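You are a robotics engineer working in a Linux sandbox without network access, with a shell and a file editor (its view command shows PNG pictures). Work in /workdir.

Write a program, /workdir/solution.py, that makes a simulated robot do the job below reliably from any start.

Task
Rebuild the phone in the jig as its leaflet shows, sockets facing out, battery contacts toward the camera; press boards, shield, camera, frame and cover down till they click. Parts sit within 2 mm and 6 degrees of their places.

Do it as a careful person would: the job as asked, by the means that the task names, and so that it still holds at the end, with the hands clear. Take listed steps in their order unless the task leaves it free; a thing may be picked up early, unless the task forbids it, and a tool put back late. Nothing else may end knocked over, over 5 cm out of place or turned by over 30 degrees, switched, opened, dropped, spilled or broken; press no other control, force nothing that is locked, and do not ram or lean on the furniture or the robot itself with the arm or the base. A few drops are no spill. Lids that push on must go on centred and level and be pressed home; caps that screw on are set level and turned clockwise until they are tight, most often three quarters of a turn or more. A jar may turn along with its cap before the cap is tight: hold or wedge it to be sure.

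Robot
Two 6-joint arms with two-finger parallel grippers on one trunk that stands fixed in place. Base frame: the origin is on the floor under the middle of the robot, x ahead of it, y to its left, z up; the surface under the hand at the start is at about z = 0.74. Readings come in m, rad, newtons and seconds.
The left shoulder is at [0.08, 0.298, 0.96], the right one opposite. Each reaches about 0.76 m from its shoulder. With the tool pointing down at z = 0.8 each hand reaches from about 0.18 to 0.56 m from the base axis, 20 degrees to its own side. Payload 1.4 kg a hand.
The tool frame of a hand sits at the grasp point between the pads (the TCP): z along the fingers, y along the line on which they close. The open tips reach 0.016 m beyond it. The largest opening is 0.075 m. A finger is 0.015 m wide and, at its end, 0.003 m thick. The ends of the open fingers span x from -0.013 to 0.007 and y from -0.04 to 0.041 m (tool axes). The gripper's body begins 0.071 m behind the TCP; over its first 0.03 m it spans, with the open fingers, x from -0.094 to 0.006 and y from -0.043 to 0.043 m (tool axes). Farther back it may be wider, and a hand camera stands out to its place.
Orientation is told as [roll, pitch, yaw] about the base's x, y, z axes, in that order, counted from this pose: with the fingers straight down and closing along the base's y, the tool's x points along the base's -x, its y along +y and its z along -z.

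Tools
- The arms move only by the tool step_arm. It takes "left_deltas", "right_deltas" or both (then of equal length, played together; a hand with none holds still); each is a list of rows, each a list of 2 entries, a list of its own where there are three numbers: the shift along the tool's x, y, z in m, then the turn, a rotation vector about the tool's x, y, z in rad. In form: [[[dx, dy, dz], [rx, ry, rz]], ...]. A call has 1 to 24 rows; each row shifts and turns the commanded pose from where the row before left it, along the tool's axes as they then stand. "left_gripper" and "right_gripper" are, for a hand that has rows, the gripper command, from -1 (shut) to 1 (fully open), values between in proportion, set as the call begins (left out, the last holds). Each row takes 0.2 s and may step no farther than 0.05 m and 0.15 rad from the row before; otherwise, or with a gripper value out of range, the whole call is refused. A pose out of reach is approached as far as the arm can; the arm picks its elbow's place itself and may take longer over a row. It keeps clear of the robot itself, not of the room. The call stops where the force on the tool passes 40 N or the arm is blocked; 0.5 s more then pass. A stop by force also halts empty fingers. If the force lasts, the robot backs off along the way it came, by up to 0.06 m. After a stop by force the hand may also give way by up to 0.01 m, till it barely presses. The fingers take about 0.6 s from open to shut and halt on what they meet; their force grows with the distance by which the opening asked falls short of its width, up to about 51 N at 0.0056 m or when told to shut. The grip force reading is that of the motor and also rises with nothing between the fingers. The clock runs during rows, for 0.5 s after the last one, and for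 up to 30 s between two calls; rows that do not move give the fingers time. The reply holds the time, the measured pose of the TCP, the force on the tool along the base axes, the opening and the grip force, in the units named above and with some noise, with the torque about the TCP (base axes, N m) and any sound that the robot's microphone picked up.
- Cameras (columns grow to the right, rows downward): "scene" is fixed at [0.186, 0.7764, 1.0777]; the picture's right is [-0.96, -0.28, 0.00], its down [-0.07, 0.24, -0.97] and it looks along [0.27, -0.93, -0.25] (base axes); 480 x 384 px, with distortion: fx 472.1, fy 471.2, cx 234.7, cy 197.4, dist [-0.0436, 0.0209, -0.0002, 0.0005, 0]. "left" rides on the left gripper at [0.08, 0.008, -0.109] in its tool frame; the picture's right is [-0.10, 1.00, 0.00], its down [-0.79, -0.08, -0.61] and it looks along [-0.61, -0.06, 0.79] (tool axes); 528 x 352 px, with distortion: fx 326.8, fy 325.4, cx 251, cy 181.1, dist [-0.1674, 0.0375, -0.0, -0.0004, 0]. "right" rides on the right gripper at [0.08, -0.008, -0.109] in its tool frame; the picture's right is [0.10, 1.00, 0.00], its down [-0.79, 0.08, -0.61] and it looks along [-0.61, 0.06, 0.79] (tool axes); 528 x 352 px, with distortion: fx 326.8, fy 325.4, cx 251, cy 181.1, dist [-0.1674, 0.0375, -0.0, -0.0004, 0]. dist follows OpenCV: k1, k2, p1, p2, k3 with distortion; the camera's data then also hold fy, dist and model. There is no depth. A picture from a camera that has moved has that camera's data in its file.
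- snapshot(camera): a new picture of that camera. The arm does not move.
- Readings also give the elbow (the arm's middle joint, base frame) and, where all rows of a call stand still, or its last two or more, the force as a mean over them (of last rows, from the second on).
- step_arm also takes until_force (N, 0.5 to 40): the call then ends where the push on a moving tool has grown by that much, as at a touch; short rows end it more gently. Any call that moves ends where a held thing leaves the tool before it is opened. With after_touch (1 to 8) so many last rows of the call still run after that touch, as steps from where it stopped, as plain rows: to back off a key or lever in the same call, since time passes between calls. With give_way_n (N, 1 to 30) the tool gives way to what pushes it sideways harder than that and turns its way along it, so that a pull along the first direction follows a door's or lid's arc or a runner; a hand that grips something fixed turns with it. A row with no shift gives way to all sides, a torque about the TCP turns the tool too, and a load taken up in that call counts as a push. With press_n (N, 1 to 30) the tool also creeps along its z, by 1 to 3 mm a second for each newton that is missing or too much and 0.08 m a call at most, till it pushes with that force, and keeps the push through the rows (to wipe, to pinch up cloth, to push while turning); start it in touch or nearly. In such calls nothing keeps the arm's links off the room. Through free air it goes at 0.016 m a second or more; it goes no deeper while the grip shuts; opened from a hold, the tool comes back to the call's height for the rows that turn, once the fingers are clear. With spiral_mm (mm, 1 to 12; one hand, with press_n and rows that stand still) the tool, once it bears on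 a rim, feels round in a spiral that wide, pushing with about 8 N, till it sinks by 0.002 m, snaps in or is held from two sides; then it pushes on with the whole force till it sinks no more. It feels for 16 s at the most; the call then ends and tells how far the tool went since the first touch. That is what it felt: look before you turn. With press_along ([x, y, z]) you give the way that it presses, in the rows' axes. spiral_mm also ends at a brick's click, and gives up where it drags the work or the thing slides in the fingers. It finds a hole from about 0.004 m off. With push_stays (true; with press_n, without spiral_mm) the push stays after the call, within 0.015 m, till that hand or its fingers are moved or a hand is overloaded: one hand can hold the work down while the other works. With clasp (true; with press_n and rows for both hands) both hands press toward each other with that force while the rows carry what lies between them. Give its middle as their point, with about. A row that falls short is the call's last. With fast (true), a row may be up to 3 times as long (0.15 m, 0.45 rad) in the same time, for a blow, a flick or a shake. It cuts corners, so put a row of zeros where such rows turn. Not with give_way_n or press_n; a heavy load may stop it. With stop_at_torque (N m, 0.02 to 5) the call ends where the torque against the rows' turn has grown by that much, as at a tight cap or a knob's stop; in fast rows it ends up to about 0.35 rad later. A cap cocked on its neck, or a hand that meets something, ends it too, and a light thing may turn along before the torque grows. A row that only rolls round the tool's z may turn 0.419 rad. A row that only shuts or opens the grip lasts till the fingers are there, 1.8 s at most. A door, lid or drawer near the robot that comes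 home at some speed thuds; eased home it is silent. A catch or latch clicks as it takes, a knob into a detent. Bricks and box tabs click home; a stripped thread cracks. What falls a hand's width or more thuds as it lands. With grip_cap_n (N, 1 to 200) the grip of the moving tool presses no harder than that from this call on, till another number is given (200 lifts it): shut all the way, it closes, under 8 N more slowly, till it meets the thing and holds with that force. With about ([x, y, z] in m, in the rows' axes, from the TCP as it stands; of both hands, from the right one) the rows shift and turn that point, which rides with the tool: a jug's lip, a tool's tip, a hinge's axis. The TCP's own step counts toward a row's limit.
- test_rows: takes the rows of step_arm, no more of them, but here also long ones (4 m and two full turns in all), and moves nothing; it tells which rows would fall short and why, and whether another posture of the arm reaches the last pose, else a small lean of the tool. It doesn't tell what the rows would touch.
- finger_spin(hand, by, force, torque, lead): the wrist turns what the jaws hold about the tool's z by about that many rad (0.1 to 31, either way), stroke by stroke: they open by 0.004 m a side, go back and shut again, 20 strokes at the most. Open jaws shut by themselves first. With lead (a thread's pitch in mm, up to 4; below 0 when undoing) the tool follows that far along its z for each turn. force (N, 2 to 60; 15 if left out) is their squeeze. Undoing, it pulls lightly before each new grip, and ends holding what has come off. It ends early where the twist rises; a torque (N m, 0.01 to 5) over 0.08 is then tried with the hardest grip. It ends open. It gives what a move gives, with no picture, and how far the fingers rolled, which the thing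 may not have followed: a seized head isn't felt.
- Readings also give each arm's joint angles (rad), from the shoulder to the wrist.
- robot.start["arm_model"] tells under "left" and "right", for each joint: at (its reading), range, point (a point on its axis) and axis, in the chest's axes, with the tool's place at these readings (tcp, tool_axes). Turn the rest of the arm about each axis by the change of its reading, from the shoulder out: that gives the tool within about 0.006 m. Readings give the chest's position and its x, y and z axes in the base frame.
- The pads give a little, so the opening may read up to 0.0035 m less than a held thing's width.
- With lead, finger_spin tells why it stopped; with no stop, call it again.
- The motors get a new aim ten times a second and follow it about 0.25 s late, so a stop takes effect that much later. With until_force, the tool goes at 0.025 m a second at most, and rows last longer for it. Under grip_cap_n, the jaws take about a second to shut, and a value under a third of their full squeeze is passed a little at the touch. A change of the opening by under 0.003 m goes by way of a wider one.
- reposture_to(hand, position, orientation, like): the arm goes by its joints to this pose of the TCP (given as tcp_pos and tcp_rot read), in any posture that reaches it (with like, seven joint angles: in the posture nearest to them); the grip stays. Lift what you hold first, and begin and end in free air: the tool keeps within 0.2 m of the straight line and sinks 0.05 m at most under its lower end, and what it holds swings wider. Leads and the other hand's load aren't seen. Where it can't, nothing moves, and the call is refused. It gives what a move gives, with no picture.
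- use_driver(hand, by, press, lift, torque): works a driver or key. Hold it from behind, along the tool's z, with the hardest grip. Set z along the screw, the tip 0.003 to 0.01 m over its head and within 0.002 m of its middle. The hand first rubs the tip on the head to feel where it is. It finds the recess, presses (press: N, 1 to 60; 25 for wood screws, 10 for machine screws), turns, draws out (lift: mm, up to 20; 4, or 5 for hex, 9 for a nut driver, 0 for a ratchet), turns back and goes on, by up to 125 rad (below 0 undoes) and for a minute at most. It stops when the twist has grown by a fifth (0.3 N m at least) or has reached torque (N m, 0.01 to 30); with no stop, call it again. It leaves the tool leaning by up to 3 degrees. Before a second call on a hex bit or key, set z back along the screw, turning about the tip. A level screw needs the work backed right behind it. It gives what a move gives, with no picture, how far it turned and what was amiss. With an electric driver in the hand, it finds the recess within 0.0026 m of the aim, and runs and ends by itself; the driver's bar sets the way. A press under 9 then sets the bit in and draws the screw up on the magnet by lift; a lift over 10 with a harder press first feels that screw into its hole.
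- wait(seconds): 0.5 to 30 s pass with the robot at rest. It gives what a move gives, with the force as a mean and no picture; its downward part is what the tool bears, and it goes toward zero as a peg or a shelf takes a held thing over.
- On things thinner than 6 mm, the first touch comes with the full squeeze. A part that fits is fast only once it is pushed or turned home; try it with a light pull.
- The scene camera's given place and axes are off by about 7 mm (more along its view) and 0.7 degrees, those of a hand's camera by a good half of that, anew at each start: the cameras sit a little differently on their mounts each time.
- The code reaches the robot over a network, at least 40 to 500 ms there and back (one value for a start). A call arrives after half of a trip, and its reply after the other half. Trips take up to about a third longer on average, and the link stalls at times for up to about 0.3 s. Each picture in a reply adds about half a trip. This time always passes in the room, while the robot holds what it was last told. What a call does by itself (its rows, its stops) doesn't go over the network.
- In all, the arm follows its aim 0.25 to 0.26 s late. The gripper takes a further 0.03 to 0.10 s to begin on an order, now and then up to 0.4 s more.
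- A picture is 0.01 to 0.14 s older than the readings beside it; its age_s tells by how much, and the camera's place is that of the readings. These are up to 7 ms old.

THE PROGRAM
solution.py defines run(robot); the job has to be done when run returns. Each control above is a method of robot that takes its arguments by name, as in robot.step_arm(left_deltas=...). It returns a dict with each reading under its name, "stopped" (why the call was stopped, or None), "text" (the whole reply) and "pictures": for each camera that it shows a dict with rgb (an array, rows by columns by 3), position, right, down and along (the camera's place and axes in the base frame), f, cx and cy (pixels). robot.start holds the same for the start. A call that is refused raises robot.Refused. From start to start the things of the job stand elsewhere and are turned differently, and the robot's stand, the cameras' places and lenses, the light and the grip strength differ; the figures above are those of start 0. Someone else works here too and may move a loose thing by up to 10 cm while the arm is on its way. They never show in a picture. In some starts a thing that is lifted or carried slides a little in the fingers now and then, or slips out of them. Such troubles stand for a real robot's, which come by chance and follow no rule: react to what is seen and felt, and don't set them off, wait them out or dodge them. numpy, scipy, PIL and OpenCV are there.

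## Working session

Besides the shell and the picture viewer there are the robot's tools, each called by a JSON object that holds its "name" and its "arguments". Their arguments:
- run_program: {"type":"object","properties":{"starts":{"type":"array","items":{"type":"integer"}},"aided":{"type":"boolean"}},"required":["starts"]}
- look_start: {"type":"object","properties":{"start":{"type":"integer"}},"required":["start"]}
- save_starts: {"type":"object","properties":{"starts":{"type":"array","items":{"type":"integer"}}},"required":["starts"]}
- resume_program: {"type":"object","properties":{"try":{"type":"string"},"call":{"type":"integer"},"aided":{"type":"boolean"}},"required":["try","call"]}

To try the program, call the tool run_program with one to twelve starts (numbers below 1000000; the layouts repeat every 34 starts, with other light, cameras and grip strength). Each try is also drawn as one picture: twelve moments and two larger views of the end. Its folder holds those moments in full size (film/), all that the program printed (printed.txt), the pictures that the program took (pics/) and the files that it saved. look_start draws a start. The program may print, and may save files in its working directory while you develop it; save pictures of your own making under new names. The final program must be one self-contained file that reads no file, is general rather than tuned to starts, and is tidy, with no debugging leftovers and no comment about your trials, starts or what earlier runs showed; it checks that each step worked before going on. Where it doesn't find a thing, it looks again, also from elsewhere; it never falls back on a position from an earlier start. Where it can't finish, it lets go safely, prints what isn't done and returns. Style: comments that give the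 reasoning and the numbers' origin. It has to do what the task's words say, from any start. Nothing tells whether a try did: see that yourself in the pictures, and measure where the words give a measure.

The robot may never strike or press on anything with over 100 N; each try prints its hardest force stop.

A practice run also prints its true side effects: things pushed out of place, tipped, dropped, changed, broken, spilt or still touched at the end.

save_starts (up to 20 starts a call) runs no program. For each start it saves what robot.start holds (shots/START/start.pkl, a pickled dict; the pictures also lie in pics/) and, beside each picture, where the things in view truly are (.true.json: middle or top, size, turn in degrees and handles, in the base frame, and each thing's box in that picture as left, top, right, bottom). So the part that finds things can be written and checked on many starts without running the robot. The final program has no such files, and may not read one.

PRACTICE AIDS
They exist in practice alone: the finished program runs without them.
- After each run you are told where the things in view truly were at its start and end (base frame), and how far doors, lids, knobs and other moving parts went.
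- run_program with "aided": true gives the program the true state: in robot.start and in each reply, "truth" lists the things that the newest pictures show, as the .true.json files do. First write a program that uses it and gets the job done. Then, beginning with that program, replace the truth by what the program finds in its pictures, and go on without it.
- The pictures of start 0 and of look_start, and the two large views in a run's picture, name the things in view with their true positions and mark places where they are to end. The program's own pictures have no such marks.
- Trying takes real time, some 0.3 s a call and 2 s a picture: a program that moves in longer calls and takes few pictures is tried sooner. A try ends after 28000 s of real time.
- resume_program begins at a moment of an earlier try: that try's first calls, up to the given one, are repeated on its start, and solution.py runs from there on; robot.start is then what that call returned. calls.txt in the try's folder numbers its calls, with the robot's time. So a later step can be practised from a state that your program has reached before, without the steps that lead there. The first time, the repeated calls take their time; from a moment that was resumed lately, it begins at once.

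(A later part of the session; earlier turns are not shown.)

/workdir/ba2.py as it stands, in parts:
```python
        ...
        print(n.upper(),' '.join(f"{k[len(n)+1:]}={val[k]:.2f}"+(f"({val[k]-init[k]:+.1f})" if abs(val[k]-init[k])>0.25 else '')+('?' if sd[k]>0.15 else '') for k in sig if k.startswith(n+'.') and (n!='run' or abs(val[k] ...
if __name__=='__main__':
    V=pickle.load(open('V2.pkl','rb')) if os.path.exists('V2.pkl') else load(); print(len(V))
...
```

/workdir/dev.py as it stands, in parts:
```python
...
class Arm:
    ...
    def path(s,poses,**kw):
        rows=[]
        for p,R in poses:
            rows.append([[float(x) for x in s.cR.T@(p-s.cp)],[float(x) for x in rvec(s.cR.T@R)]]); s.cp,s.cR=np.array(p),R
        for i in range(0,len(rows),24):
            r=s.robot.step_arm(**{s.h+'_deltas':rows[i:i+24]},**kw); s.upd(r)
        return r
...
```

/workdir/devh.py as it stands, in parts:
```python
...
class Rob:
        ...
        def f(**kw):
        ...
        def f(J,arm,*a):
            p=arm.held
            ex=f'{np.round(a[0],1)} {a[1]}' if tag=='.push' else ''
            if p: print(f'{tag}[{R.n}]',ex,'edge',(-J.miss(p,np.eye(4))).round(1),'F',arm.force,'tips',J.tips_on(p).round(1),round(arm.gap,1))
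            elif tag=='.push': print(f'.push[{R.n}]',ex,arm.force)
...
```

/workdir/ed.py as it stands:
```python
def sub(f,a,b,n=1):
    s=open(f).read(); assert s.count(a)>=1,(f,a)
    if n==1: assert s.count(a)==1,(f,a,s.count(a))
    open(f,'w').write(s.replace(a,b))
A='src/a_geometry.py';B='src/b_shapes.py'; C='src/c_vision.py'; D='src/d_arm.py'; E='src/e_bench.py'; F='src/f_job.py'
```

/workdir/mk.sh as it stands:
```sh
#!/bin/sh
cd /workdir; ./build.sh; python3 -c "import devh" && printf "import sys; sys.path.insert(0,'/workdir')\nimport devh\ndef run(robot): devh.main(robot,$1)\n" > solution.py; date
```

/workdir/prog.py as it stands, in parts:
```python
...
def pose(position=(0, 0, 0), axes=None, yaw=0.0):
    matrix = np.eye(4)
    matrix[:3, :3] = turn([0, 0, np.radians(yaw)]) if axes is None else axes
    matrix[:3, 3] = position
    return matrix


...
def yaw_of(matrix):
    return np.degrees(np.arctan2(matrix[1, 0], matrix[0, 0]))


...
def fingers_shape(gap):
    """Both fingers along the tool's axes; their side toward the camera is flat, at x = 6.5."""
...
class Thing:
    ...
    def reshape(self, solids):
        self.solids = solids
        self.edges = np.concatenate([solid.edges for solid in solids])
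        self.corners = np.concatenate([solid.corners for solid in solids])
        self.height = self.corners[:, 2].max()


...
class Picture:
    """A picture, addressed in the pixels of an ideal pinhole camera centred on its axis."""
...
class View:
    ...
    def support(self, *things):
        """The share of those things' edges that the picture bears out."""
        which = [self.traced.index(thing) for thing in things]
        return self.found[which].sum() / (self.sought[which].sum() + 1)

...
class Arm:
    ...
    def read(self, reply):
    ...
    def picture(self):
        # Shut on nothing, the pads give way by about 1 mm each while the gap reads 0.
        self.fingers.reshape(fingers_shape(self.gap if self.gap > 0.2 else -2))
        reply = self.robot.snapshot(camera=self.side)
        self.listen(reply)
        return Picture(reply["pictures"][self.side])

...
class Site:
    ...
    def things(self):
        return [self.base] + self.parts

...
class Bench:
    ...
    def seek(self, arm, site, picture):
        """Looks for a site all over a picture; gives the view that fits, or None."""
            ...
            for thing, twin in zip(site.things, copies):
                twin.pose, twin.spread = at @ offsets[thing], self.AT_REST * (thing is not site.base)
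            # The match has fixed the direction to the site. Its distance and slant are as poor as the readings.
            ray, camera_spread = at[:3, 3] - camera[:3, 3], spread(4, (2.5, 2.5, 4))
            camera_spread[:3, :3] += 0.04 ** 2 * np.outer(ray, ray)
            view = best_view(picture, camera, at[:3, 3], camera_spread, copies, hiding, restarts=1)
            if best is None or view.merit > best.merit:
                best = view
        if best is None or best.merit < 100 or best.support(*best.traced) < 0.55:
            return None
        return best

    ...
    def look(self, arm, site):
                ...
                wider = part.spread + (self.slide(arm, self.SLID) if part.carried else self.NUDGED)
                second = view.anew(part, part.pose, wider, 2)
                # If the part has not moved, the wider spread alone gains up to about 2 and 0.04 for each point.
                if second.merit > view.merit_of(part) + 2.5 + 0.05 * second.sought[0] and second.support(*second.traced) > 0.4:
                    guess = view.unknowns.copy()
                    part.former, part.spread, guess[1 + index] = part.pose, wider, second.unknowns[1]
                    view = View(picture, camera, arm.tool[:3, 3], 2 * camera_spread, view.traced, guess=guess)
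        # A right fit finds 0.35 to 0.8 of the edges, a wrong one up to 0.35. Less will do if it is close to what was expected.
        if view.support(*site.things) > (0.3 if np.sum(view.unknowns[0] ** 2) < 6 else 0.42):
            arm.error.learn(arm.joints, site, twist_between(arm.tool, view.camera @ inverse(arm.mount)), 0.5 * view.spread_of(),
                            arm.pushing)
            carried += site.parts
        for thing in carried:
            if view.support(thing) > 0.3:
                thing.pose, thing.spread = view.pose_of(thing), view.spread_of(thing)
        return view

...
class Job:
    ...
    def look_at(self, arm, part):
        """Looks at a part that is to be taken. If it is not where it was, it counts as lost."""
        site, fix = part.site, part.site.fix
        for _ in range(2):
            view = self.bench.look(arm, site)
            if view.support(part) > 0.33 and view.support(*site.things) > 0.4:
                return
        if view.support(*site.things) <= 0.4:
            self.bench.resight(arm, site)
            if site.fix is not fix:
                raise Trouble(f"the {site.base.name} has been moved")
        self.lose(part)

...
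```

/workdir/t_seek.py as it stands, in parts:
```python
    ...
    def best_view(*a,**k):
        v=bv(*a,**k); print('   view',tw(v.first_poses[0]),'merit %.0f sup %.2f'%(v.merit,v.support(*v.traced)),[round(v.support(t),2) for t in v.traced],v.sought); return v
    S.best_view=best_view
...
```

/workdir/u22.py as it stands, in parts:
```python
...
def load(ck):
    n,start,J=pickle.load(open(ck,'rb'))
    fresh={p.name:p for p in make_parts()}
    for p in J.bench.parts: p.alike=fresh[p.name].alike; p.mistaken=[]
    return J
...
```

```bash
cd /workdir; cat src/c_vision.py
```

```text
# ---------------------------------------------------------------------------------------------
# Seeing. The readings are off by more than the parts may be, so every pose that matters comes
# from laying the shapes' edges over those of a picture.

class Picture:
    """A picture, addressed in the pixels of an ideal pinhole camera centred on its axis."""

    def __init__(self, data):
        self.rgb = np.asarray(data["rgb"], np.float32)
        self.f = data["f"]
        self.scale = np.array([data["f"], data.get("fy", data["f"])])
        self.centre = np.array([data["cx"], data["cy"]])
        self.dist = data.get("dist", np.zeros(5))
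        axes = np.array([data["right"], data["down"], data["along"]]).T
        self.pose = pose(1000 * np.array(data["position"]), Rotation.from_matrix(axes).as_matrix())

    def halved(self):
        small = copy.copy(self)
        small.rgb, small.f, small.scale, small.centre = cv2.pyrDown(self.rgb), self.f / 2, self.scale / 2, self.centre / 2
        return small

    def project(self, points):
        return self.f * points[..., :2] / np.maximum(points[..., 2:], 1.0)

    def pixels(self, uv):
        k1, k2, p1, p2, k3 = self.dist
        x, y = uv[..., 0] / self.f, uv[..., 1] / self.f
        r2 = np.minimum(x * x + y * y, 2.0)         # the lens's polynomial folds back far outside the picture
        radial = 1 + r2 * (k1 + r2 * (k2 + r2 * k3))
        bent = np.stack([x * radial + 2 * p1 * x * y + p2 * (r2 + 2 * x * x),
                         y * radial + 2 * p2 * x * y + p1 * (r2 + 2 * y * y)], -1)
        return bent * self.scale + self.centre

    def inside(self, uv, margin=2):
        xy = self.pixels(uv)
        return ((xy >= margin) & (xy <= np.array(self.rgb.shape[1::-1]) - 1 - margin)).all(-1)

    def sample(self, uv):
        xy = self.pixels(uv).astype(np.float32)
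        return cv2.remap(self.rgb, xy, None, cv2.INTER_CUBIC, borderMode=cv2.BORDER_REPLICATE)


def cast(rays, placed):
    """Depth, colour and owner of what each ray (x / z, y / z) meets first, of (thing, pose in the camera)."""
    shape = rays.shape[:-1]
    u, v = np.ascontiguousarray(rays.reshape(-1, 2).T)
    rays = np.array([u, v, np.ones(len(u))])
    depth, owner = np.full(len(u), 1e6), np.full(len(u), -1)
    colour = np.tile(np.r_[MAT_COLOUR, 0.0], (len(u), 1))
    for index, (thing, at) in enumerate(placed):
        for solid in thing.solids:
            corners = apply(at, solid.corners)
            box = corners[:, :2] / np.maximum(corners[:, 2:], 1.0)
            low, high = box.min(0), box.max(0)
            near = np.flatnonzero((u >= low[0]) & (u <= high[0]) & (v >= low[1]) & (v <= high[1]))
            normals = solid.planes[:, :3] @ at[:3, :3].T
            outside = solid.planes[:, 3] - normals @ at[:3, 3]
            front = outside > 0
            if not len(near) or not front.any():
                continue
            # In terms of 1 / depth, a ray enters at the least value of the faces turned to the camera.
            nearness = (normals / -outside[:, None]) @ rays[:, near]
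            face, enter = nearness[front].argmin(0), nearness[front].min(0)
            hit = (enter > nearness[~front].max(0)) & (enter * depth[near] > 1)
            depth[near[hit]], owner[near[hit]] = 1 / enter[hit], index
            upward = solid.planes[front, 2][face[hit]] > 0.4
            colour[near[hit]] = np.where(upward[:, None], solid.top, solid.side)
    return depth.reshape(shape), colour.reshape(shape + (4,)), owner.reshape(shape)


class Edges:
    """Points on the visible edges of the first few placed things, and where the picture has each."""

    SPACING = 3.5       # px between the points of an edge
    STEP = 0.5          # px between the samples of a profile across it
    HALF = 6            # samples to either side that make up a profile; the lens blurs by about 1 px

    def __init__(self, picture, placed, count, reach):
        rows = np.vstack([self.strew(picture, *placed[index], index) for index in range(count)])
        rows = rows[picture.inside(picture.project(rows[:, :3]), 4)]
        uv, normal = picture.project(rows[:, :3]), rows[:, [4, 3]] * [1, -1]
        depth, colour, _ = cast(self.across(uv, normal, np.array([-0.05, 0.05])) / picture.f, placed)
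        seen = (depth.min(1) > rows[:, 2] - 0.3) & (np.abs(colour[:, 0] - colour[:, 1]).max(1) > 12)
        self.points, self.uv, self.normal = rows[seen, :3], uv[seen], normal[seen]
        self.weight, self.owner = rows[seen, 5], rows[seen, 6].astype(int)
        self.place = self.worth = np.zeros((0, 3))
        if seen.any():
            self.find(picture, placed, reach, colour[seen, :, 3].max(1) > 0)

    def strew(self, picture, thing, at, index):
        """Rows of: point in the camera, direction in the picture, weight, index."""
        ends = apply(at, thing.edges)
        ends = ends[ends[:, :, 2].min(1) > 10]
        line = np.diff(picture.project(ends), axis=1)[:, 0]
        length = np.linalg.norm(line, axis=1)
        count = np.where(length < 0.8, 0, np.maximum(1, np.round(length / self.SPACING))).astype(int)
        which = np.repeat(np.arange(len(ends)), count)
        share = (np.arange(len(which)) - np.repeat(np.cumsum(count) - count, count) + 0.5) / count[which]
        start, end = ends[which, 0], ends[which, 1]
        along = share * start[:, 2] / (share * start[:, 2] + (1 - share) * end[:, 2])
        return np.c_[start + along[:, None] * (end - start), line[which] / length[which, None],
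                     np.minimum(1, length[which] / count[which] / self.SPACING), np.full(len(which), index)]

    @staticmethod
    def across(uv, normal, offsets):
        return uv[:, None] + offsets[:, None] * normal[:, None]

    def find(self, picture, placed, reach, shiny):
        """Sets the three best places of each point along its normal (px), and their worth (0 to 1)."""
        step, half, extra = self.STEP, self.HALF, round(reach / self.STEP)
        offsets = np.arange(-half, half + 1) * step
        window = np.exp(-0.5 * (offsets / 2.0) ** 2)

        # The change of colour to be expected across the edge, neighbouring edges included.
        near = self.across(self.uv, self.normal, (np.arange(-half - 1, half + 1) + 0.5) * step)
        expected = np.diff(cast(near / picture.f, placed)[1][..., :3], axis=1)
        expected = gaussian_filter1d(expected, 0.9 / step, axis=1, mode="constant")
        size = np.sqrt((expected ** 2).sum(2) @ window)[:, None] + 1e-3

        # The change found in the picture, averaged along the edge against the grain.
        far = self.across(self.uv, self.normal, (np.arange(-half - extra - 1, half + extra + 1) + 0.5) * step)
        along = (self.normal[:, ::-1] * [-1, 1])[:, None]
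        found = sum(picture.sample(far + side * along) for side in (-1.2, 0, 1.2)) / 3
        found = gaussian_filter1d(np.diff(found, axis=1), 0.5 / step, axis=1)
        found = np.lib.stride_tricks.sliding_window_view(found, len(window), axis=1)
        response = np.einsum("nsck,nkc->ns", found, window[:, None] * expected) / size
        energy = np.sqrt(np.einsum("nsck,nsck,k->ns", found, found, window))
        gain = response / size

        # A shiny face may mirror anything, so a plain step of any colour counts as its edge too.
        bump = np.exp(-0.5 * (offsets / 0.9) ** 2)
        plain = np.linalg.norm(found[shiny] @ (bump * window / np.sqrt(window @ bump ** 2)), axis=2)
        odd = plain.max(1) > 1.4 * response[shiny].max(1)
        odd_rows = np.flatnonzero(shiny)[odd]
        response[odd_rows], gain[shiny] = plain[odd], 1
        self.weight[odd_rows] *= 0.5

        # A peak is worth more the more alike the profiles are, in form and, within what light does, in size.
        before, middle, after = response[:, :-2], response[:, 1:-1], response[:, 2:]
        likeness, gain = middle / (energy[:, 1:-1] + 1), gain[:, 1:-1]
        worth = (np.clip((likeness - 0.45) / 0.35, 0, 1) * np.clip((gain - 0.15) / 0.35, 0, 1)
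                 * np.clip(4 / np.maximum(gain, 1e-3) - 0.5, 0.3, 1) * np.clip(middle / 10, 0, 1))
        worth *= (middle > before) & (middle >= after)
        place = step * (np.arange(1 - extra, extra) + 0.5 * (after - before) / np.maximum(2 * middle - after - before, 1e-6))
        best = np.argsort(-worth, axis=1)[:, :3]
        self.worth = np.take_along_axis(worth, best, 1) * self.weight[:, None]
        self.place = np.where(self.worth > 0, np.take_along_axis(place, best, 1), 0)

    def slopes(self, picture, frame):
        """How far each point moves along its normal (px) for a twist of that frame."""
        depth = self.points[:, 2:]
        pull = picture.f * np.c_[self.normal / depth, -(self.normal * self.points[:, :2]).sum(1, keepdims=True) / depth ** 2]
        pull = pull @ frame[:3, :3]
        return np.c_[pull, np.cross(apply(inverse(frame), self.points), pull)]


def agreement(place, worth, shift, scale):
    """For points shifted so: the weight and the place of the peak that suits each best."""
    weights = worth / (1 + ((place - shift[:, None]) / scale) ** 2) ** 2
    best = weights.argmax(1), np.arange(len(place))
    return weights[best[::-1]], place[best[::-1]]


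def refine(slopes, place, worth, centre, start, scales):
    """A robust fit of unknowns that are expected at centre, give or take 1. Gives them, their score, their precision."""
    unknowns = start
    for scale in scales:
        weights, places = agreement(place, worth, slopes @ unknowns, scale)
        weighted = slopes.T * (weights / scale ** 2)
        precision = weighted @ slopes + np.eye(len(start))
        unknowns = np.linalg.solve(precision, weighted @ places + centre)
    score = agreement(place, worth, slopes @ unknowns, 1.5 * scales[-1])[0].sum() - 0.5 * np.sum((unknowns - centre) ** 2)
    return unknowns, score, precision


def explore(slopes, place, worth, centre):
    """The same where wrong edges may lie nearer than the right ones: refines the best of many random guesses."""
    guesses = centre + np.random.default_rng(0).standard_normal((1200, len(centre))) * np.linspace(0.3, 1.5, 1200)[:, None]
    some = slice(None, None, 1 + len(place) // 250)
    misses = place[some] - (guesses @ slopes[some].T)[..., None]
    scores = (worth[some] / (1 + misses ** 2 / 6) ** 2).max(2).sum(1) - 0.5 * ((guesses - centre) ** 2).sum(1)
    starts = [np.zeros(len(centre)), *guesses[np.argsort(-scores)[:10]]]
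    return max((refine(slopes, place, worth, centre, start, (3, 2.2, 1.6, 1.2, 1, 0.8)) for start in starts), key=lambda fit: fit[1])[0]


class View:
    """The poses of a camera and of the traced things that explain a picture best. Other things only hide these."""

    def __init__(self, picture, camera, pivot, camera_spread, traced, others=(), guess=None):
        self.picture, self.traced, self.others = picture, list(traced), list(others)
        self.first_camera, self.pivot = camera, pose(pivot)
        self.first_poses = [thing.pose for thing in traced]
        # Six unknowns for the camera (about the pivot) and for each thing, in units of their spreads.
        self.roots = [root(camera_spread)] + [root(thing.spread) for thing in traced]
        self.unknowns = np.zeros((len(self.roots), 6)) if guess is None else guess
        self.update()
        for level, reach in ((picture.halved(), 11), (picture, 7), (picture, 3), (picture, 2.5)):
            self.fit(level, reach)

    def update(self):
        twists = [from_twist(factor @ unknowns) for factor, unknowns in zip(self.roots, self.unknowns)]
        self.camera = self.pivot @ twists[0] @ inverse(self.pivot) @ self.first_camera
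        self.poses = [first @ twist for first, twist in zip(self.first_poses, twists[1:])]
        room = inverse(self.camera)
        poses = self.poses + [thing.pose for thing in self.others]
        self.placed = [(thing, at if thing.carried else room @ at) for thing, at in zip(self.traced + self.others, poses)]

    def fit(self, picture, reach):
        edges = Edges(picture, self.placed, len(self.traced), reach)
        standing = ~np.array([thing.carried for thing in self.traced])[edges.owner]
        blocks = [-edges.slopes(picture, inverse(self.camera) @ self.pivot) * standing[:, None]]
        blocks += [edges.slopes(picture, at) * (edges.owner == index)[:, None]
                   for index, (_, at) in enumerate(self.placed[:len(self.traced)])]
        blocks = [block_slopes @ factor for block_slopes, factor in zip(blocks, self.roots)]

        # Whatever may be more than 1 px off is first sought by itself, the camera before the things.
        steps, shift = np.zeros_like(self.unknowns), np.zeros(len(edges.place))
        for index, slopes in enumerate(blocks if reach > 3 else []):
            rows = slopes.any(1)
            if rows.any() and np.sqrt((slopes[rows] ** 2).sum(1).mean()) > 1:
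                steps[index] = explore(slopes[rows], edges.place[rows] - shift[rows, None], edges.worth[rows], -self.unknowns[index])
                shift += slopes @ steps[index]
        slopes = np.hstack(blocks)
        steps, _, precision = refine(slopes, edges.place, edges.worth, -self.unknowns.ravel(), steps.ravel(),
                                              (1.5, 1.2, 1, 0.8, 0.7, 0.7))
        self.unknowns = self.unknowns + steps.reshape(-1, 6)
        factors = block_diag(*self.roots)
        self.covariance = factors @ np.linalg.solve(precision, factors.T)
        self.found = np.bincount(edges.owner, agreement(edges.place, edges.worth, slopes @ steps, 1.0)[0], len(self.traced))
        self.sought = np.bincount(edges.owner, edges.weight, len(self.traced))
        # A third of the edges finds a peak by chance, so a fit gains nothing by bringing more of them into view.
        self.merits = np.r_[0, self.found - 0.3 * self.sought] - 0.5 * np.sum(self.unknowns ** 2, axis=1)
        self.merit = self.merits.sum()
        self.update()

    def support(self, *things):
        """The share of those things' edges that the picture bears out."""
        which = [self.traced.index(thing) for thing in things]
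        return self.found[which].sum() / (self.sought[which].sum() + 1)

    def spread_of(self, thing=None):
        first = 0 if thing is None else 6 * self.traced.index(thing) + 6
        return self.covariance[first:first + 6, first:first + 6]

    def pose_of(self, thing):
        return self.poses[self.traced.index(thing)]

    def merit_of(self, thing):
        return self.merits[1 + self.traced.index(thing)]

    def anew(self, thing, guess, guess_spread, restarts=0):
        """Fits one thing from another guess, with all else staying as it is here."""
        twins = [copy.copy(each) for each in self.traced]
        for twin, at in zip(twins, self.poses):
            twin.pose = at
        twin = twins.pop(self.traced.index(thing))
        twin.pose, twin.spread = guess, guess_spread
        return best_view(self.picture, self.camera, self.pivot[:3, 3], spread(0, 0), [twin], twins, 0.5, restarts)


def best_view(picture, camera, pivot, camera_spread, traced, others=(), good=0.6, restarts=6):
    """Edges are sought within 22 px only, so where the first fit is poor it is begun anew elsewhere."""
    best = View(picture, camera, pivot, camera_spread, traced, others)
    random = np.random.default_rng(0)
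    for _ in range(restarts):
        if best.support(*traced) > good:
            break
        guess = 1.3 * random.standard_normal(best.unknowns.shape)
        best = max(best, View(picture, camera, pivot, camera_spread, traced, others, guess), key=lambda view: view.merit)
    return best


class Plan:
    """A picture redrawn as if from above, for a level plane; in it a thing of unknown place and turn can be sought."""

    def __init__(self, picture, camera, hiding, limits, height, cell):
        self.camera, self.height, self.cell = camera, height, cell
        self.corner = np.array([limits[0], limits[2]], float)
        x, y = np.meshgrid(np.arange(limits[0], limits[1], cell), np.arange(limits[2], limits[3], cell))
        points = apply(inverse(camera), np.stack([x, y, np.full(x.shape, height)], -1))
        uv = picture.project(points)
        self.seen = picture.inside(uv) & (points[..., 2] > 30) & (cast(uv / picture.f, hiding)[2] < 0)
        self.seen = cv2.erode(self.seen.astype(np.uint8), np.ones((3, 3))) > 0
        self.rgb = cv2.GaussianBlur(picture.sample(uv), (0, 0), 0.7)
        self.rgb[~self.seen] = np.median(self.rgb[self.seen], axis=0) if self.seen.any() else 0

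    def paint(self, solids, at, slant, radius, ground):
        """The solids as this plan would show them round its middle cell, painted from the lowest up."""
        size = 2 * radius + 1
        canvas = np.tile(np.float32(ground), (2 * size, 2 * size, 1))
        for solid in sorted(solids, key=lambda solid: solid.level):
            corners = apply(at, solid.corners)
            flat = (corners[:, :2] + (corners[:, 2:] - self.height) * slant) / self.cell + radius + 0.25
            flat = np.round(16 * flat).astype(np.int32)
            cv2.fillConvexPoly(canvas, cv2.convexHull(flat), solid.side[:3].tolist(), shift=3)
            cv2.fillConvexPoly(canvas, flat[-solid.count:], solid.top[:3].tolist(), shift=3)
        return cv2.GaussianBlur(cv2.resize(canvas, (size, size), interpolation=cv2.INTER_AREA), (0, 0), 0.7)

    def matches(self, solids, foot, yaws, tile, ground=MAT_COLOUR, count=4):
        """The likeliest poses of solids that stand at that height."""
        reach = max(np.linalg.norm(solid.corners[:, :2], axis=1).max() for solid in solids)
        radius, side = int(reach / self.cell) + 3, int(tile / self.cell)
        padded = cv2.copyMakeBorder(self.rgb, *[radius] * 4, cv2.BORDER_REPLICATE)
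        found = []
        # A thing is seen at a slant that changes across the plan, so it is painted anew for each tile.
        for row, column in itertools.product(range(0, self.seen.shape[0], side), range(0, self.seen.shape[1], side)):
            seen = self.seen[row:row + side, column:column + side]
            if seen.mean() < 0.05:
                continue
            area = padded[row:row + len(seen) + 2 * radius, column:column + seen.shape[1] + 2 * radius]
            middle = self.corner + self.cell * (np.array([column, row]) + side / 2)
            slant = (middle - self.camera[:2, 3]) / (self.camera[2, 3] - self.height)
            for yaw in yaws:
                template = self.paint(solids, pose([0, 0, foot], yaw=yaw), slant, radius, ground)
                _, score, _, cell = cv2.minMaxLoc(cv2.matchTemplate(area, template, cv2.TM_CCOEFF_NORMED))
                found.append((score, pose([*(self.corner + self.cell * (np.array(cell) + [column, row])), foot], yaw=yaw)))
        kept = []
        for _, at in sorted(found, key=lambda pair: -pair[0]):
            if len(kept) < count and all(np.linalg.norm(to_twist(inverse(other) @ at) * [1, 1, 1, 0, 0, reach]) > 0.4 * reach
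                                         for other in kept):
                kept.append(at)
        return kept
```

```bash
cd /workdir; ls runs/054_start55/pics/*png | sed 's/.*\///' | sort -n | awk -F_ '$1>=585 && $1<=612' | tr '\n' ' '; cat > u27.py <<'EOF'
from devh import *
import json,glob
from PIL import Image
def pic(f):
    d=json.load(open(f.replace('.png','.json'))); d['rgb']=np.array(Image.open(f).convert('RGB')); return Picture(d)
if __name__=='__main__':
    n,start,J=pickle.load(open('runs/054_start55/ck_585.pkl','rb'))
    b=J.bench; arm=b.arms[1]; site=b.boards[1]; arm.fingers.reshape(fingers_shape(75))
    bv=S.best_view
    def spy(*a,**k):
        v=bv(*a,**k); print('   ',v.poses[0][:3,3].round(),round(yaw_of(v.poses[0])),'merit %.0f sup %.2f'%(v.merit,v.support(*v.traced)),v.sought.round(),v.found.round()); return v
    S.best_view=spy
    for k in sys.argv[1:]:
        P=pic(f'runs/054_start55/pics/{k}_right.png'); print(k, b.seek(arm,site,P) is not None)
EOF
python3 u27.py 601 603 605 607; grep -n "snapshot" runs/054_start55/calls.txt | sed -n '1,3p'
```

```text
586_right.png 595_right.png 599_right.png 601_right.png 607_right.png 610_right.png     [512. 522. 740.] -40 merit -6 sup 0.18 [18. 17.] [3. 3.]
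    [540. 522. 740.] 30 merit -1 sup 0.32 [28. 16.] [9. 5.]
    [ 520. -175.  740.] 90 merit -38 sup 0.12 [ 54. 158.] [ 2. 24.]
    [520. 522. 740.] -10 merit -4 sup 0.19 [17.  9.] [3. 3.]
    [ 475. -100.  740.] -64 merit -48 sup 0.20 [365. 108.] [50. 44.]
601 False
3:3 5.9 s snapshot
6:6 20.6 s snapshot
9:9 34.5 s snapshotTraceback (most recent call last):
  File "/workdir/u27.py", line 14, in <module>
    P=pic(f'runs/054_start55/pics/{k}_right.png'); print(k, b.seek(arm,site,P) is not None)
  File "/workdir/u27.py", line 5, in pic
    d=json.load(open(f.replace('.png','.json'))); d['rgb']=np.array(Image.open(f).convert('RGB')); return Picture(d)
                ~~~~^^^^^^^^^^^^^^^^^^^^^^^^^^^
FileNotFoundError: [Errno 2] No such file or directory: 'runs/054_start55/pics/603_right.json'
```

```bash
cd /workdir; ls runs/054_start55/pics/*png | sed 's/.*\///' | sort -n | awk -F_ '$1>=388 && $1<=412' | tr '\n' ' '; python3 u27.py 404 406 408 410; python3 -c "
import cv2,numpy as np
a=[cv2.imread(f'runs/054_start55/pics/{k}_right.png') for k in (404,406,408,410)]
cv2.imwrite('v/m.png',np.vstack([np.hstack(a[:2]),np.hstack(a[2:])]))"
```

```text
397_left.png 400_left.png 402_left.png 403_left.png 405_left.png 410_left.png Traceback (most recent call last):
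  File "/workdir/u27.py", line 14, in <module>
    P=pic(f'runs/054_start55/pics/{k}_right.png'); print(k, b.seek(arm,site,P) is not None)
  File "/workdir/u27.py", line 5, in pic
    d=json.load(open(f.replace('.png','.json'))); d['rgb']=np.array(Image.open(f).convert('RGB')); return Picture(d)
                ~~~~^^^^^^^^^^^^^^^^^^^^^^^^^^^
FileNotFoundError: [Errno 2] No such file or directory: 'runs/054_start55/pics/404_right.json'
[ WARN:0@0.010] global loadsave.cpp:275 findDecoder imread_('runs/054_start55/pics/404_right.png'): can't open/read file: check file path/integrity
[ WARN:0@0.010] global loadsave.cpp:275 findDecoder imread_('runs/054_start55/pics/406_right.png'): can't open/read file: check file path/integrity
[ WARN:0@0.010] global loadsave.cpp:275 findDecoder imread_('runs/054_start55/pics/408_right.png'): can't open/read file: check file path/integrity
[ WARN:0@0.010] global loadsave.cpp:275 findDecoder imread_('runs/054_start55/pics/410_right.png'): can't open/read file: check file path/integrity
Traceback (most recent call last):
  File "<string>", line 4, in <module>
    cv2.imwrite('v/m.png',np.vstack([np.hstack(a[:2]),np.hstack(a[2:])]))
    ~~~~~~~~~~~^^^^^^^^^^^^^^^^^^^^^^^^^^^^^^^^^^^^^^^^^^^^^^^^^^^^^^^^^^
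cv2.error: OpenCV(4.12.0) :-1: error: (-5:Bad argument) in function 'imwrite'
> Overload resolution failed:
>  - img data type = object is not supported
>  - Expected Ptr<cv::UMat> for argument 'img'
```

View /workdir/v/m.png

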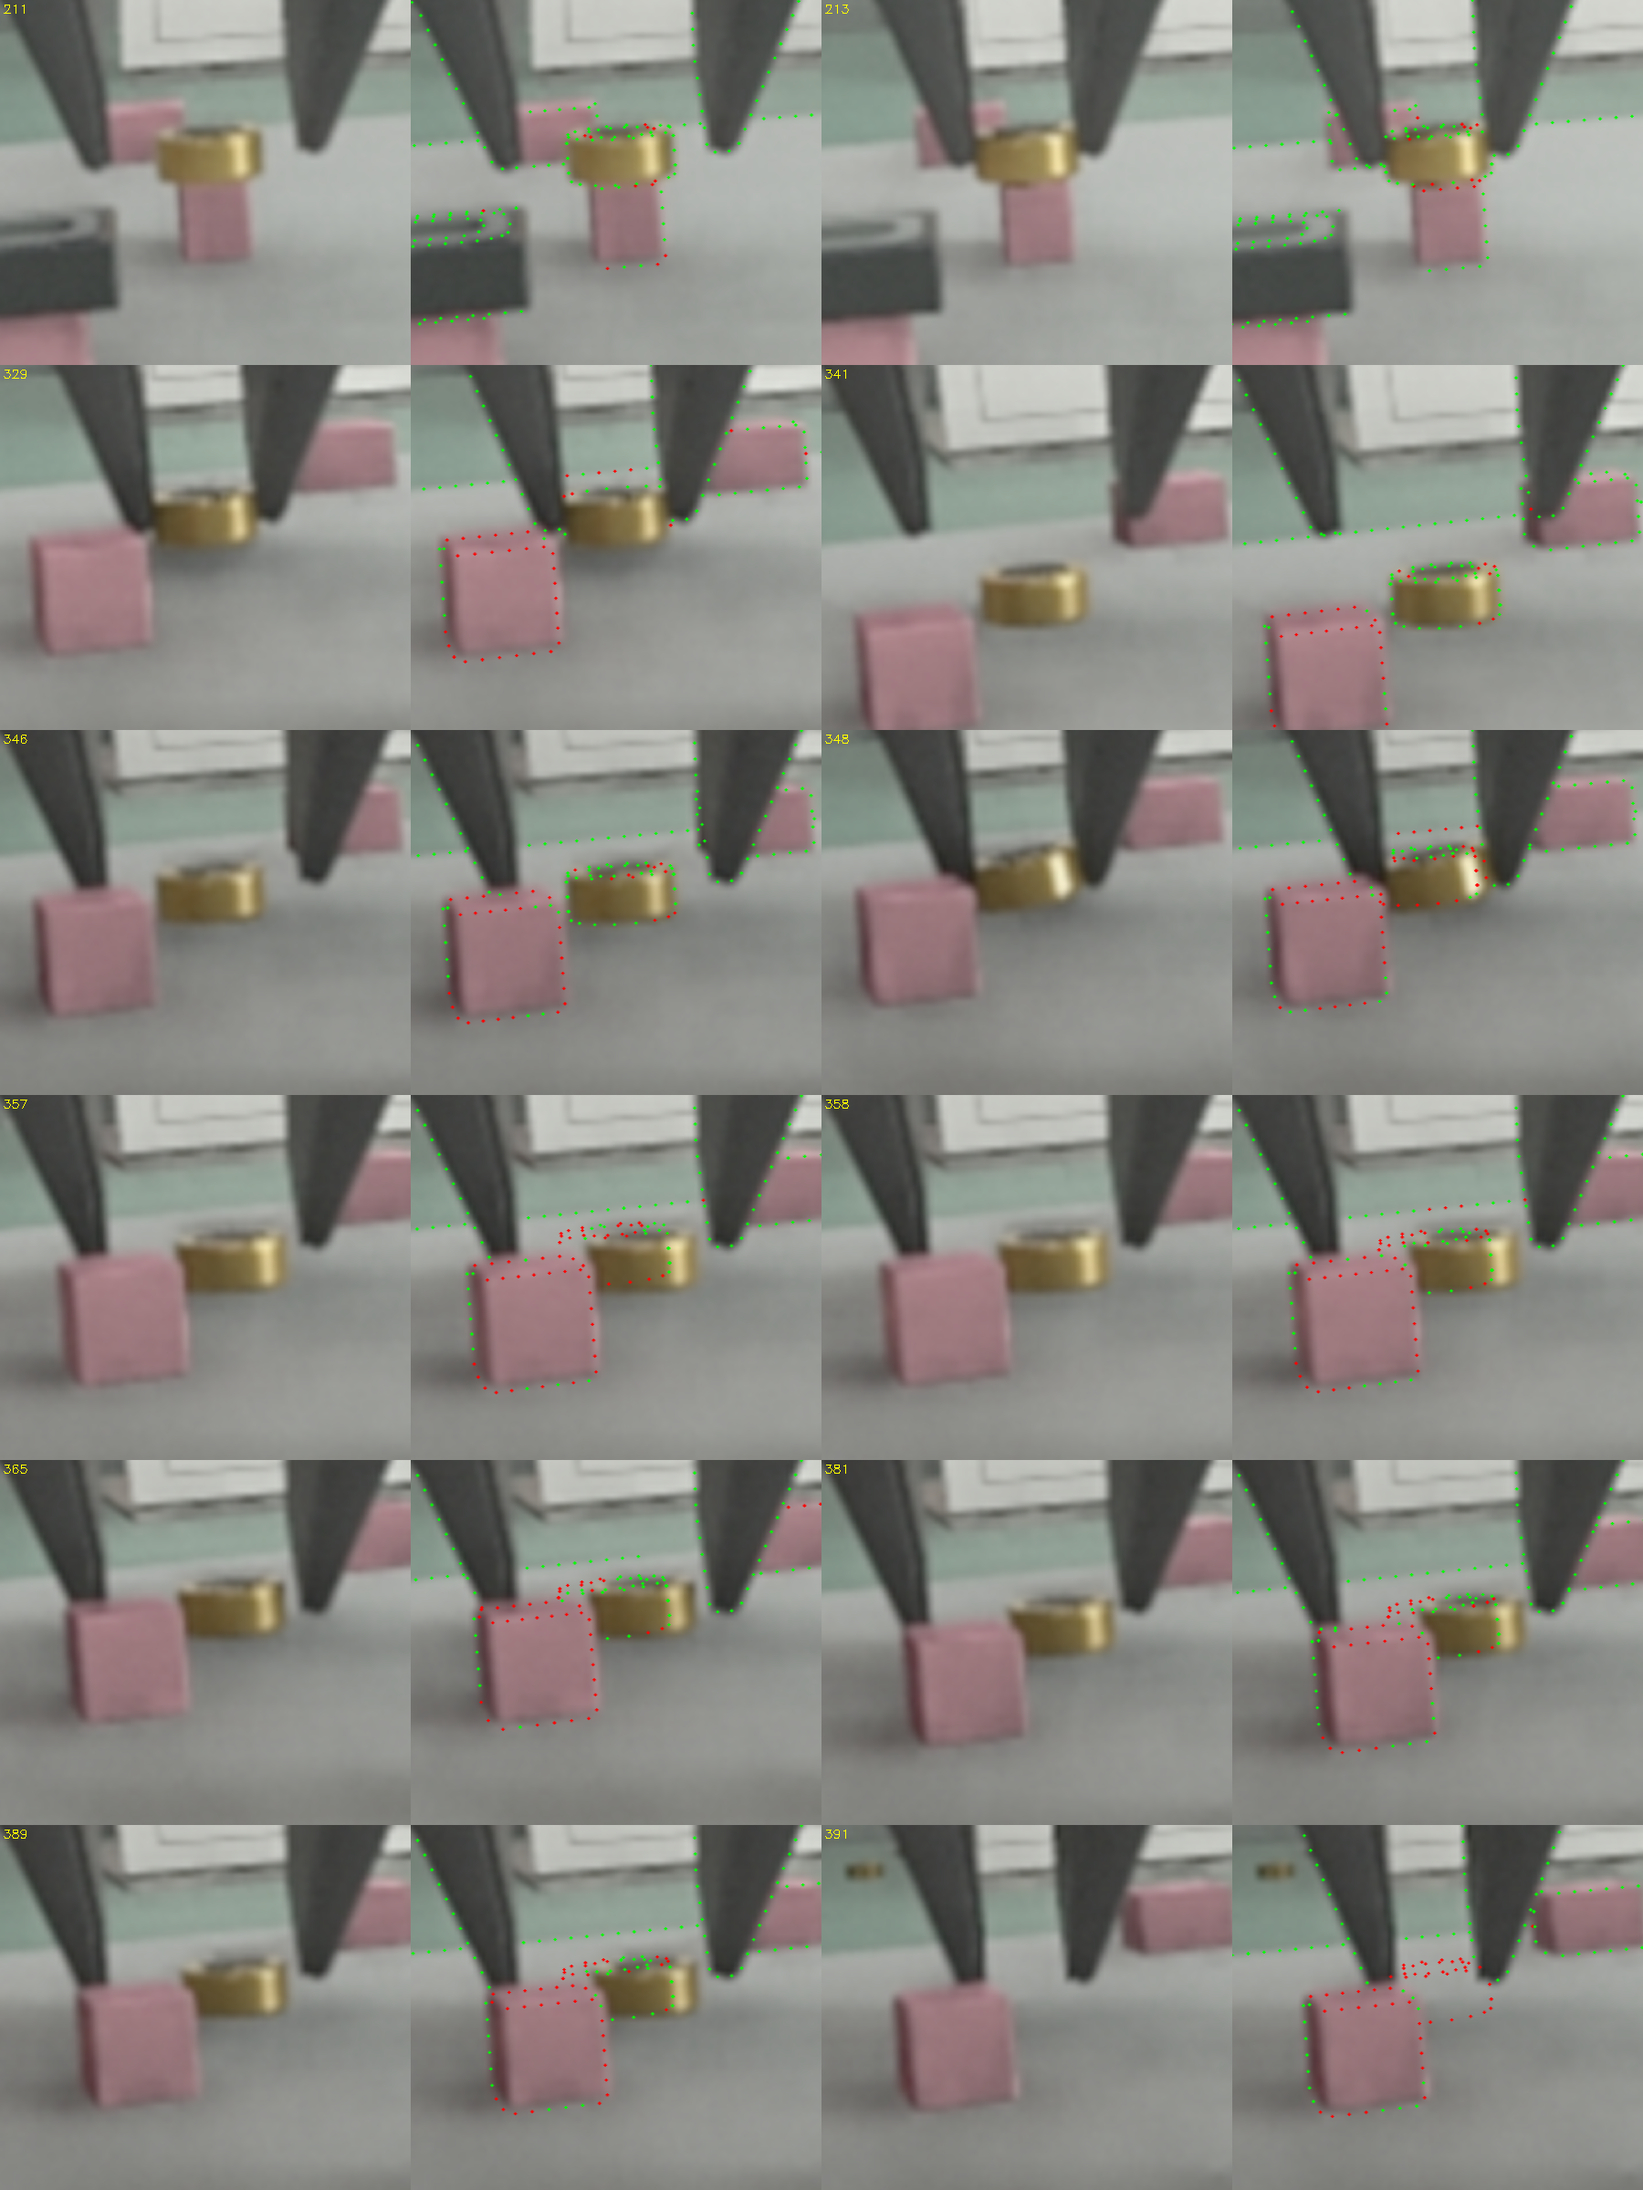

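```bash
cd /workdir; cat > picmap.py <<'EOF'
import glob,os,json
import numpy as np
from PIL import Image
def picmap(run):
    d=glob.glob(f'/workdir/runs/{run}*')[0]
    calls=[int(l.split()[0]) for l in open(d+'/calls.txt') if 'snapshot' in l]
    pics=sorted(glob.glob(d+'/pics/*.png'),key=lambda f:int(os.path.basename(f).split('_')[0]))
    return calls,pics
def picdata(f):
    d=json.load(open(f.replace('.png','.json'))); d['rgb']=np.array(Image.open(f).convert('RGB')); return d
EOF
python3 -c "
from picmap import *
c,p=picmap('054'); print(len(c),len(p),c[:12],[os.path.basename(f) for f in p[:14]],c[-4:],[os.path.basename(f) for f in p[-4:]])"; sed -n '595,610p' runs/054_start55/calls.txt
```

```text
217 173 [3, 6, 9, 10, 14, 19, 21, 24, 26, 35, 39, 45] ['234_left.png', '236_left.png', '240_left.png', '246_left.png', '248_left.png', '254_left.png', '259_left.png', '267_left.png', '269_left.png', '275_left.png', '278_left.png', '282_left.png', '288_left.png', '294_left.png'] [1069, 1078, 1080, 1082] ['1136_right.png', '1145_right.png', '1148_right.png', '1150_right.png']
595 914.6 s step_arm
596 915.9 s step_arm
597 916.4 s snapshot
598 917.3 s snapshot
599 923.5 s step_arm
600 924.7 s step_arm
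601 925.3 s snapshot
602 929.8 s step_arm
603 930.3 s snapshot
604 935.3 s step_arm
605 935.8 s snapshot
606 941.9 s step_arm
607 942.3 s snapshot
608 950.2 s step_arm
609 950.7 s snapshot
610 952.9 s step_arm
```

```bash
cd /workdir; cat >> picmap.py <<'EOF'
def bycall(run):
    c,p=picmap(run); p=[f for f in p if not os.path.basename(f).startswith('000')]
    return dict(zip(c[-len(p):],p))
EOF
sed -i "s#P=pic(f'runs/054_start55/pics/{k}_right.png')#P=pic(M[int(k)])#; s#^import json,glob#import json,glob,picmap; M=picmap.bycall('054')#" u27.py; python3 u27.py 601 603 605 607; python3 -c "
import cv2,numpy as np,picmap
M=picmap.bycall('054')
a=[cv2.imread(M[k]) for k in (601,603,605,607)]
cv2.imwrite('v/m.png',np.vstack([np.hstack(a[:2]),np.hstack(a[2:])]))"
```

```text
    [ 530. -108.  740.] -70 merit 93 sup 0.64 [195.  79.] [113.  64.]
    [ 607. -175.  740.] 110 merit -9 sup 0.27 [175.  81.] [ 7. 61.]
    [ 618. -147.  740.] 140 merit -56 sup 0.09 [192.  71.] [13.  9.]
    [558. -91. 740.] -100 merit -57 sup 0.10 [224.  51.] [19.  9.]
    [ 527. -107.  740.] -64 merit 92 sup 0.64 [195.  79.] [113.  64.]
601 False
    [ 534. -105.  740.] -70 merit 74 sup 0.63 [167.  59.] [93. 50.]
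    [ 614. -172.  740.] 110 merit -9 sup 0.26 [138.  58.] [ 8. 43.]
    [565. -88. 740.] -100 merit -41 sup 0.10 [165.  36.] [14.  5.]
    [ 530. -122.  740.] -40 merit -56 sup 0.08 [202.  52.] [14.  7.]
    [ 534. -103.  740.] -72 merit 73 sup 0.63 [167.  59.] [93. 50.]
603 False
    [ 526. -105.  740.] -70 merit 90 sup 0.65 [189.  69.] [109.  60.]
    [ 610. -164.  740.] 120 merit -42 sup 0.13 [160.  78.] [ 5. 26.]
    [ 516. -126.  740.] -40 merit -44 sup 0.10 [161.  64.] [12. 11.]
    [ 614. -136.  740.] 150 merit -66 sup 0.06 [206.  67.] [10.  6.]
    [ 520. -107.  740.] -64 merit 87 sup 0.65 [190.  69.] [109.  60.]
605 False
    [ 530. -108.  740.] -70 merit 86 sup 0.66 [164.  79.] [103.  59.]
    [ 610. -175.  740.] 110 merit 1 sup 0.31 [134.  76.] [ 7. 59.]
    [ 593. -182.  740.] 80 merit -44 sup 0.08 [141.  44.] [9. 5.]
    [ 621. -147.  740.] 140 merit -37 sup 0.11 [138.  55.] [13.  8.]
    [ 531. -107.  740.] -72 merit 87 sup 0.67 [164.  79.] [103.  60.]
607 False
```

```bash
cd /workdir; python3 - <<'EOF'
from ed import *
sub(E,'''        if best is None or best.merit < 100 or best.support(*best.traced) < 0.55:
''','''        # Wrong matches come to a merit of about 0, an emptied board to 50. A first fix is to rest on more than that.
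        if best is None or best.merit < (35 if known else 100) or best.support(*best.traced) < (0.5 if known else 0.55):
''')
sub(E,'''        if view.support(*site.things) > (0.3 if np.sum(view.unknowns[0] ** 2) < 6 else 0.42):
''','''        view.trusted = view.support(*site.things) > (0.3 if np.sum(view.unknowns[0] ** 2) < 6 else 0.42)
        if view.trusted:
''')
sub(C,'''        self.first_camera, self.pivot = camera, pose(pivot)
''','''        self.first_camera, self.pivot, self.trusted = camera, pose(pivot), False
''')
sub(F,'''            if view.support(part) > 0.33 and view.support(*site.things) > 0.4:
                return
        if view.support(*site.things) <= 0.4:
''','''            if view.trusted and view.support(part) > 0.33:
                return
        if not view.trusted:
''')
s=open(A).read()
open(A,'w').write('''"""Rebuilds the phone in the jig, in the order of its leaflet.

logic board - shield - camera, buzzer, earphone socket - port board, speaker - frame - battery - cover

The arms' readings are off by centimetres, while the pockets leave about a millimetre. So the hand's
camera guides every step: the known shapes of the jig, the boards, the parts and the fingers are
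laid over its pictures, and what that shows of the readings' error is carried from picture to picture.
Each part is taken, steered into its pocket, pressed till its click is heard if it has catches, and
then measured from two sides. One that is not in its place is nudged, taken again or looked for.

Lengths are in mm, forces in N. Sizes and colours were measured in pictures of the things.
"""

'''+s)
EOF
./mk.sh ""; cp prog.py old/prog_055.py
```

```text
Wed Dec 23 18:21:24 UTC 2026
```

{"name": "run_program", "arguments": {"starts": [49,64], "aided": true}}

```text
start 49: the program ran to its end; ended at 719 s after 623 calls; force stops 0; side effects: none; picture: runs/055_start49/film.png
truly, at the start (base frame, m): blue earphone socket middle [0.465, 0.313, 0.756], turned -81.0 degrees; round gold buzzer motor middle [0.481, 0.219, 0.756], turned -81.0 degrees; black ringer speaker middle [0.432, 0.229, 0.756], turned -81.0 degrees; slim black battery middle [0.483, -0.062, 0.757], turned 7.0 degrees; teal logic board middle [0.519, 0.312, 0.756], turned -81.0 degrees; silver shield cover middle [0.549, 0.236, 0.753], turned -81.0 degrees; square camera module middle [0.473, 0.266, 0.758], turned -81.0 degrees; green port board middle [0.422, 0.292, 0.756], turned -81.0 degrees; white middle frame middle [0.579, -0.003, 0.755], turned -83.0 degrees; red back cover middle [0.589, -0.094, 0.755], turned -83.0 degrees; white parts board middle [0.488, 0.26, 0.747], turned -81.0 degrees; cracked display middle [0.503, 0.503, 0.756], turned -90.0 degrees; black spares board middle [0.503, 0.503, 0.747], turned -90.0 degrees; stripped grey chassis middle [0.573, 0.098, 0.767], turned -90.0 degrees; red scrap tray middle [0.628, 0.488, 0.75], turned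 -90.0 degrees; white key mat middle [0.534, 0.638, 0.778], turned -90.0 degrees
truly, at the end (base frame, m): black ringer speaker middle [0.526, 0.084, 0.77], turned -89.0 degrees; slim black battery middle [0.558, 0.102, 0.77], turned -90.0 degrees; teal logic board middle [0.582, 0.098, 0.77], turned -90.0 degrees; square camera module middle [0.619, 0.098, 0.771], turned -90.0 degrees; white middle frame middle [0.573, 0.098, 0.77], turned -90.0 degrees; red back cover middle [0.573, 0.098, 0.773], turned -90.0 degrees; white parts board middle [0.488, 0.26, 0.747], turned -81.0 degrees; black spares board middle [0.503, 0.503, 0.747], turned -90.0 degrees

start 64: the program ran to its end; ended at 743 s after 752 calls; force stops 0; side effects: none; picture: runs/055_start64/film.png
truly, at the start (base frame, m): blue earphone socket middle [0.441, 0.316, 0.756], turned -103.0 degrees; round gold buzzer motor middle [0.419, 0.222, 0.756], turned -103.0 degrees; black ringer speaker middle [0.378, 0.25, 0.756], turned -103.0 degrees; slim black battery middle [0.412, -0.088, 0.757], turned 18.0 degrees; teal logic board middle [0.491, 0.294, 0.756], turned -103.0 degrees; silver shield cover middle [0.488, 0.212, 0.753], turned -103.0 degrees; square camera module middle [0.43, 0.269, 0.758], turned -103.0 degrees; green port board middle [0.393, 0.313, 0.756], turned -103.0 degrees; white middle frame middle [0.495, -0.012, 0.755], turned -72.0 degrees; red back cover middle [0.522, -0.1, 0.755], turned -72.0 degrees; white parts board middle [0.442, 0.258, 0.747], turned -103.0 degrees; grey parts board middle [0.484, -0.064, 0.749], turned -72.0 degrees; cracked display middle [0.503, 0.503, 0.756], turned -90.0 degrees; black spares board middle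 [0.503, 0.503, 0.747], turned -90.0 degrees
truly, at the end (base frame, m): blue earphone socket middle [0.441, 0.316, 0.756], turned -103.0 degrees; round gold buzzer motor middle [0.419, 0.222, 0.756], turned -103.0 degrees; black ringer speaker middle [0.378, 0.25, 0.756], turned -103.0 degrees; slim black battery middle [0.412, -0.088, 0.757], turned 18.0 degrees; teal logic board middle [0.582, 0.098, 0.77], turned -90.0 degrees; silver shield cover middle [0.457, 0.245, 0.747], turned -90.0 degrees; square camera module middle [0.43, 0.269, 0.758], turned -103.0 degrees; green port board middle [0.393, 0.313, 0.756], turned -103.0 degrees; white middle frame middle [0.495, -0.012, 0.755], turned -72.0 degrees; red back cover middle [0.522, -0.1, 0.755], turned -72.0 degrees; white parts board middle [0.442, 0.258, 0.747], turned -103.0 degrees; stripped grey chassis middle [0.573, 0.098, 0.767], turned -90.0 degrees; cracked display middle [0.503, 0.503, 0.756], turned -90.0 degrees; black spares board middle [0.503, 0.503, 0.747], turned -90.0 degrees; red scrap tray middle [0.628, 0.488, 0.75], turned -90.0 degrees; grey parts board middle [0.484, -0.064, 0.749], turned -72.0 degrees
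```

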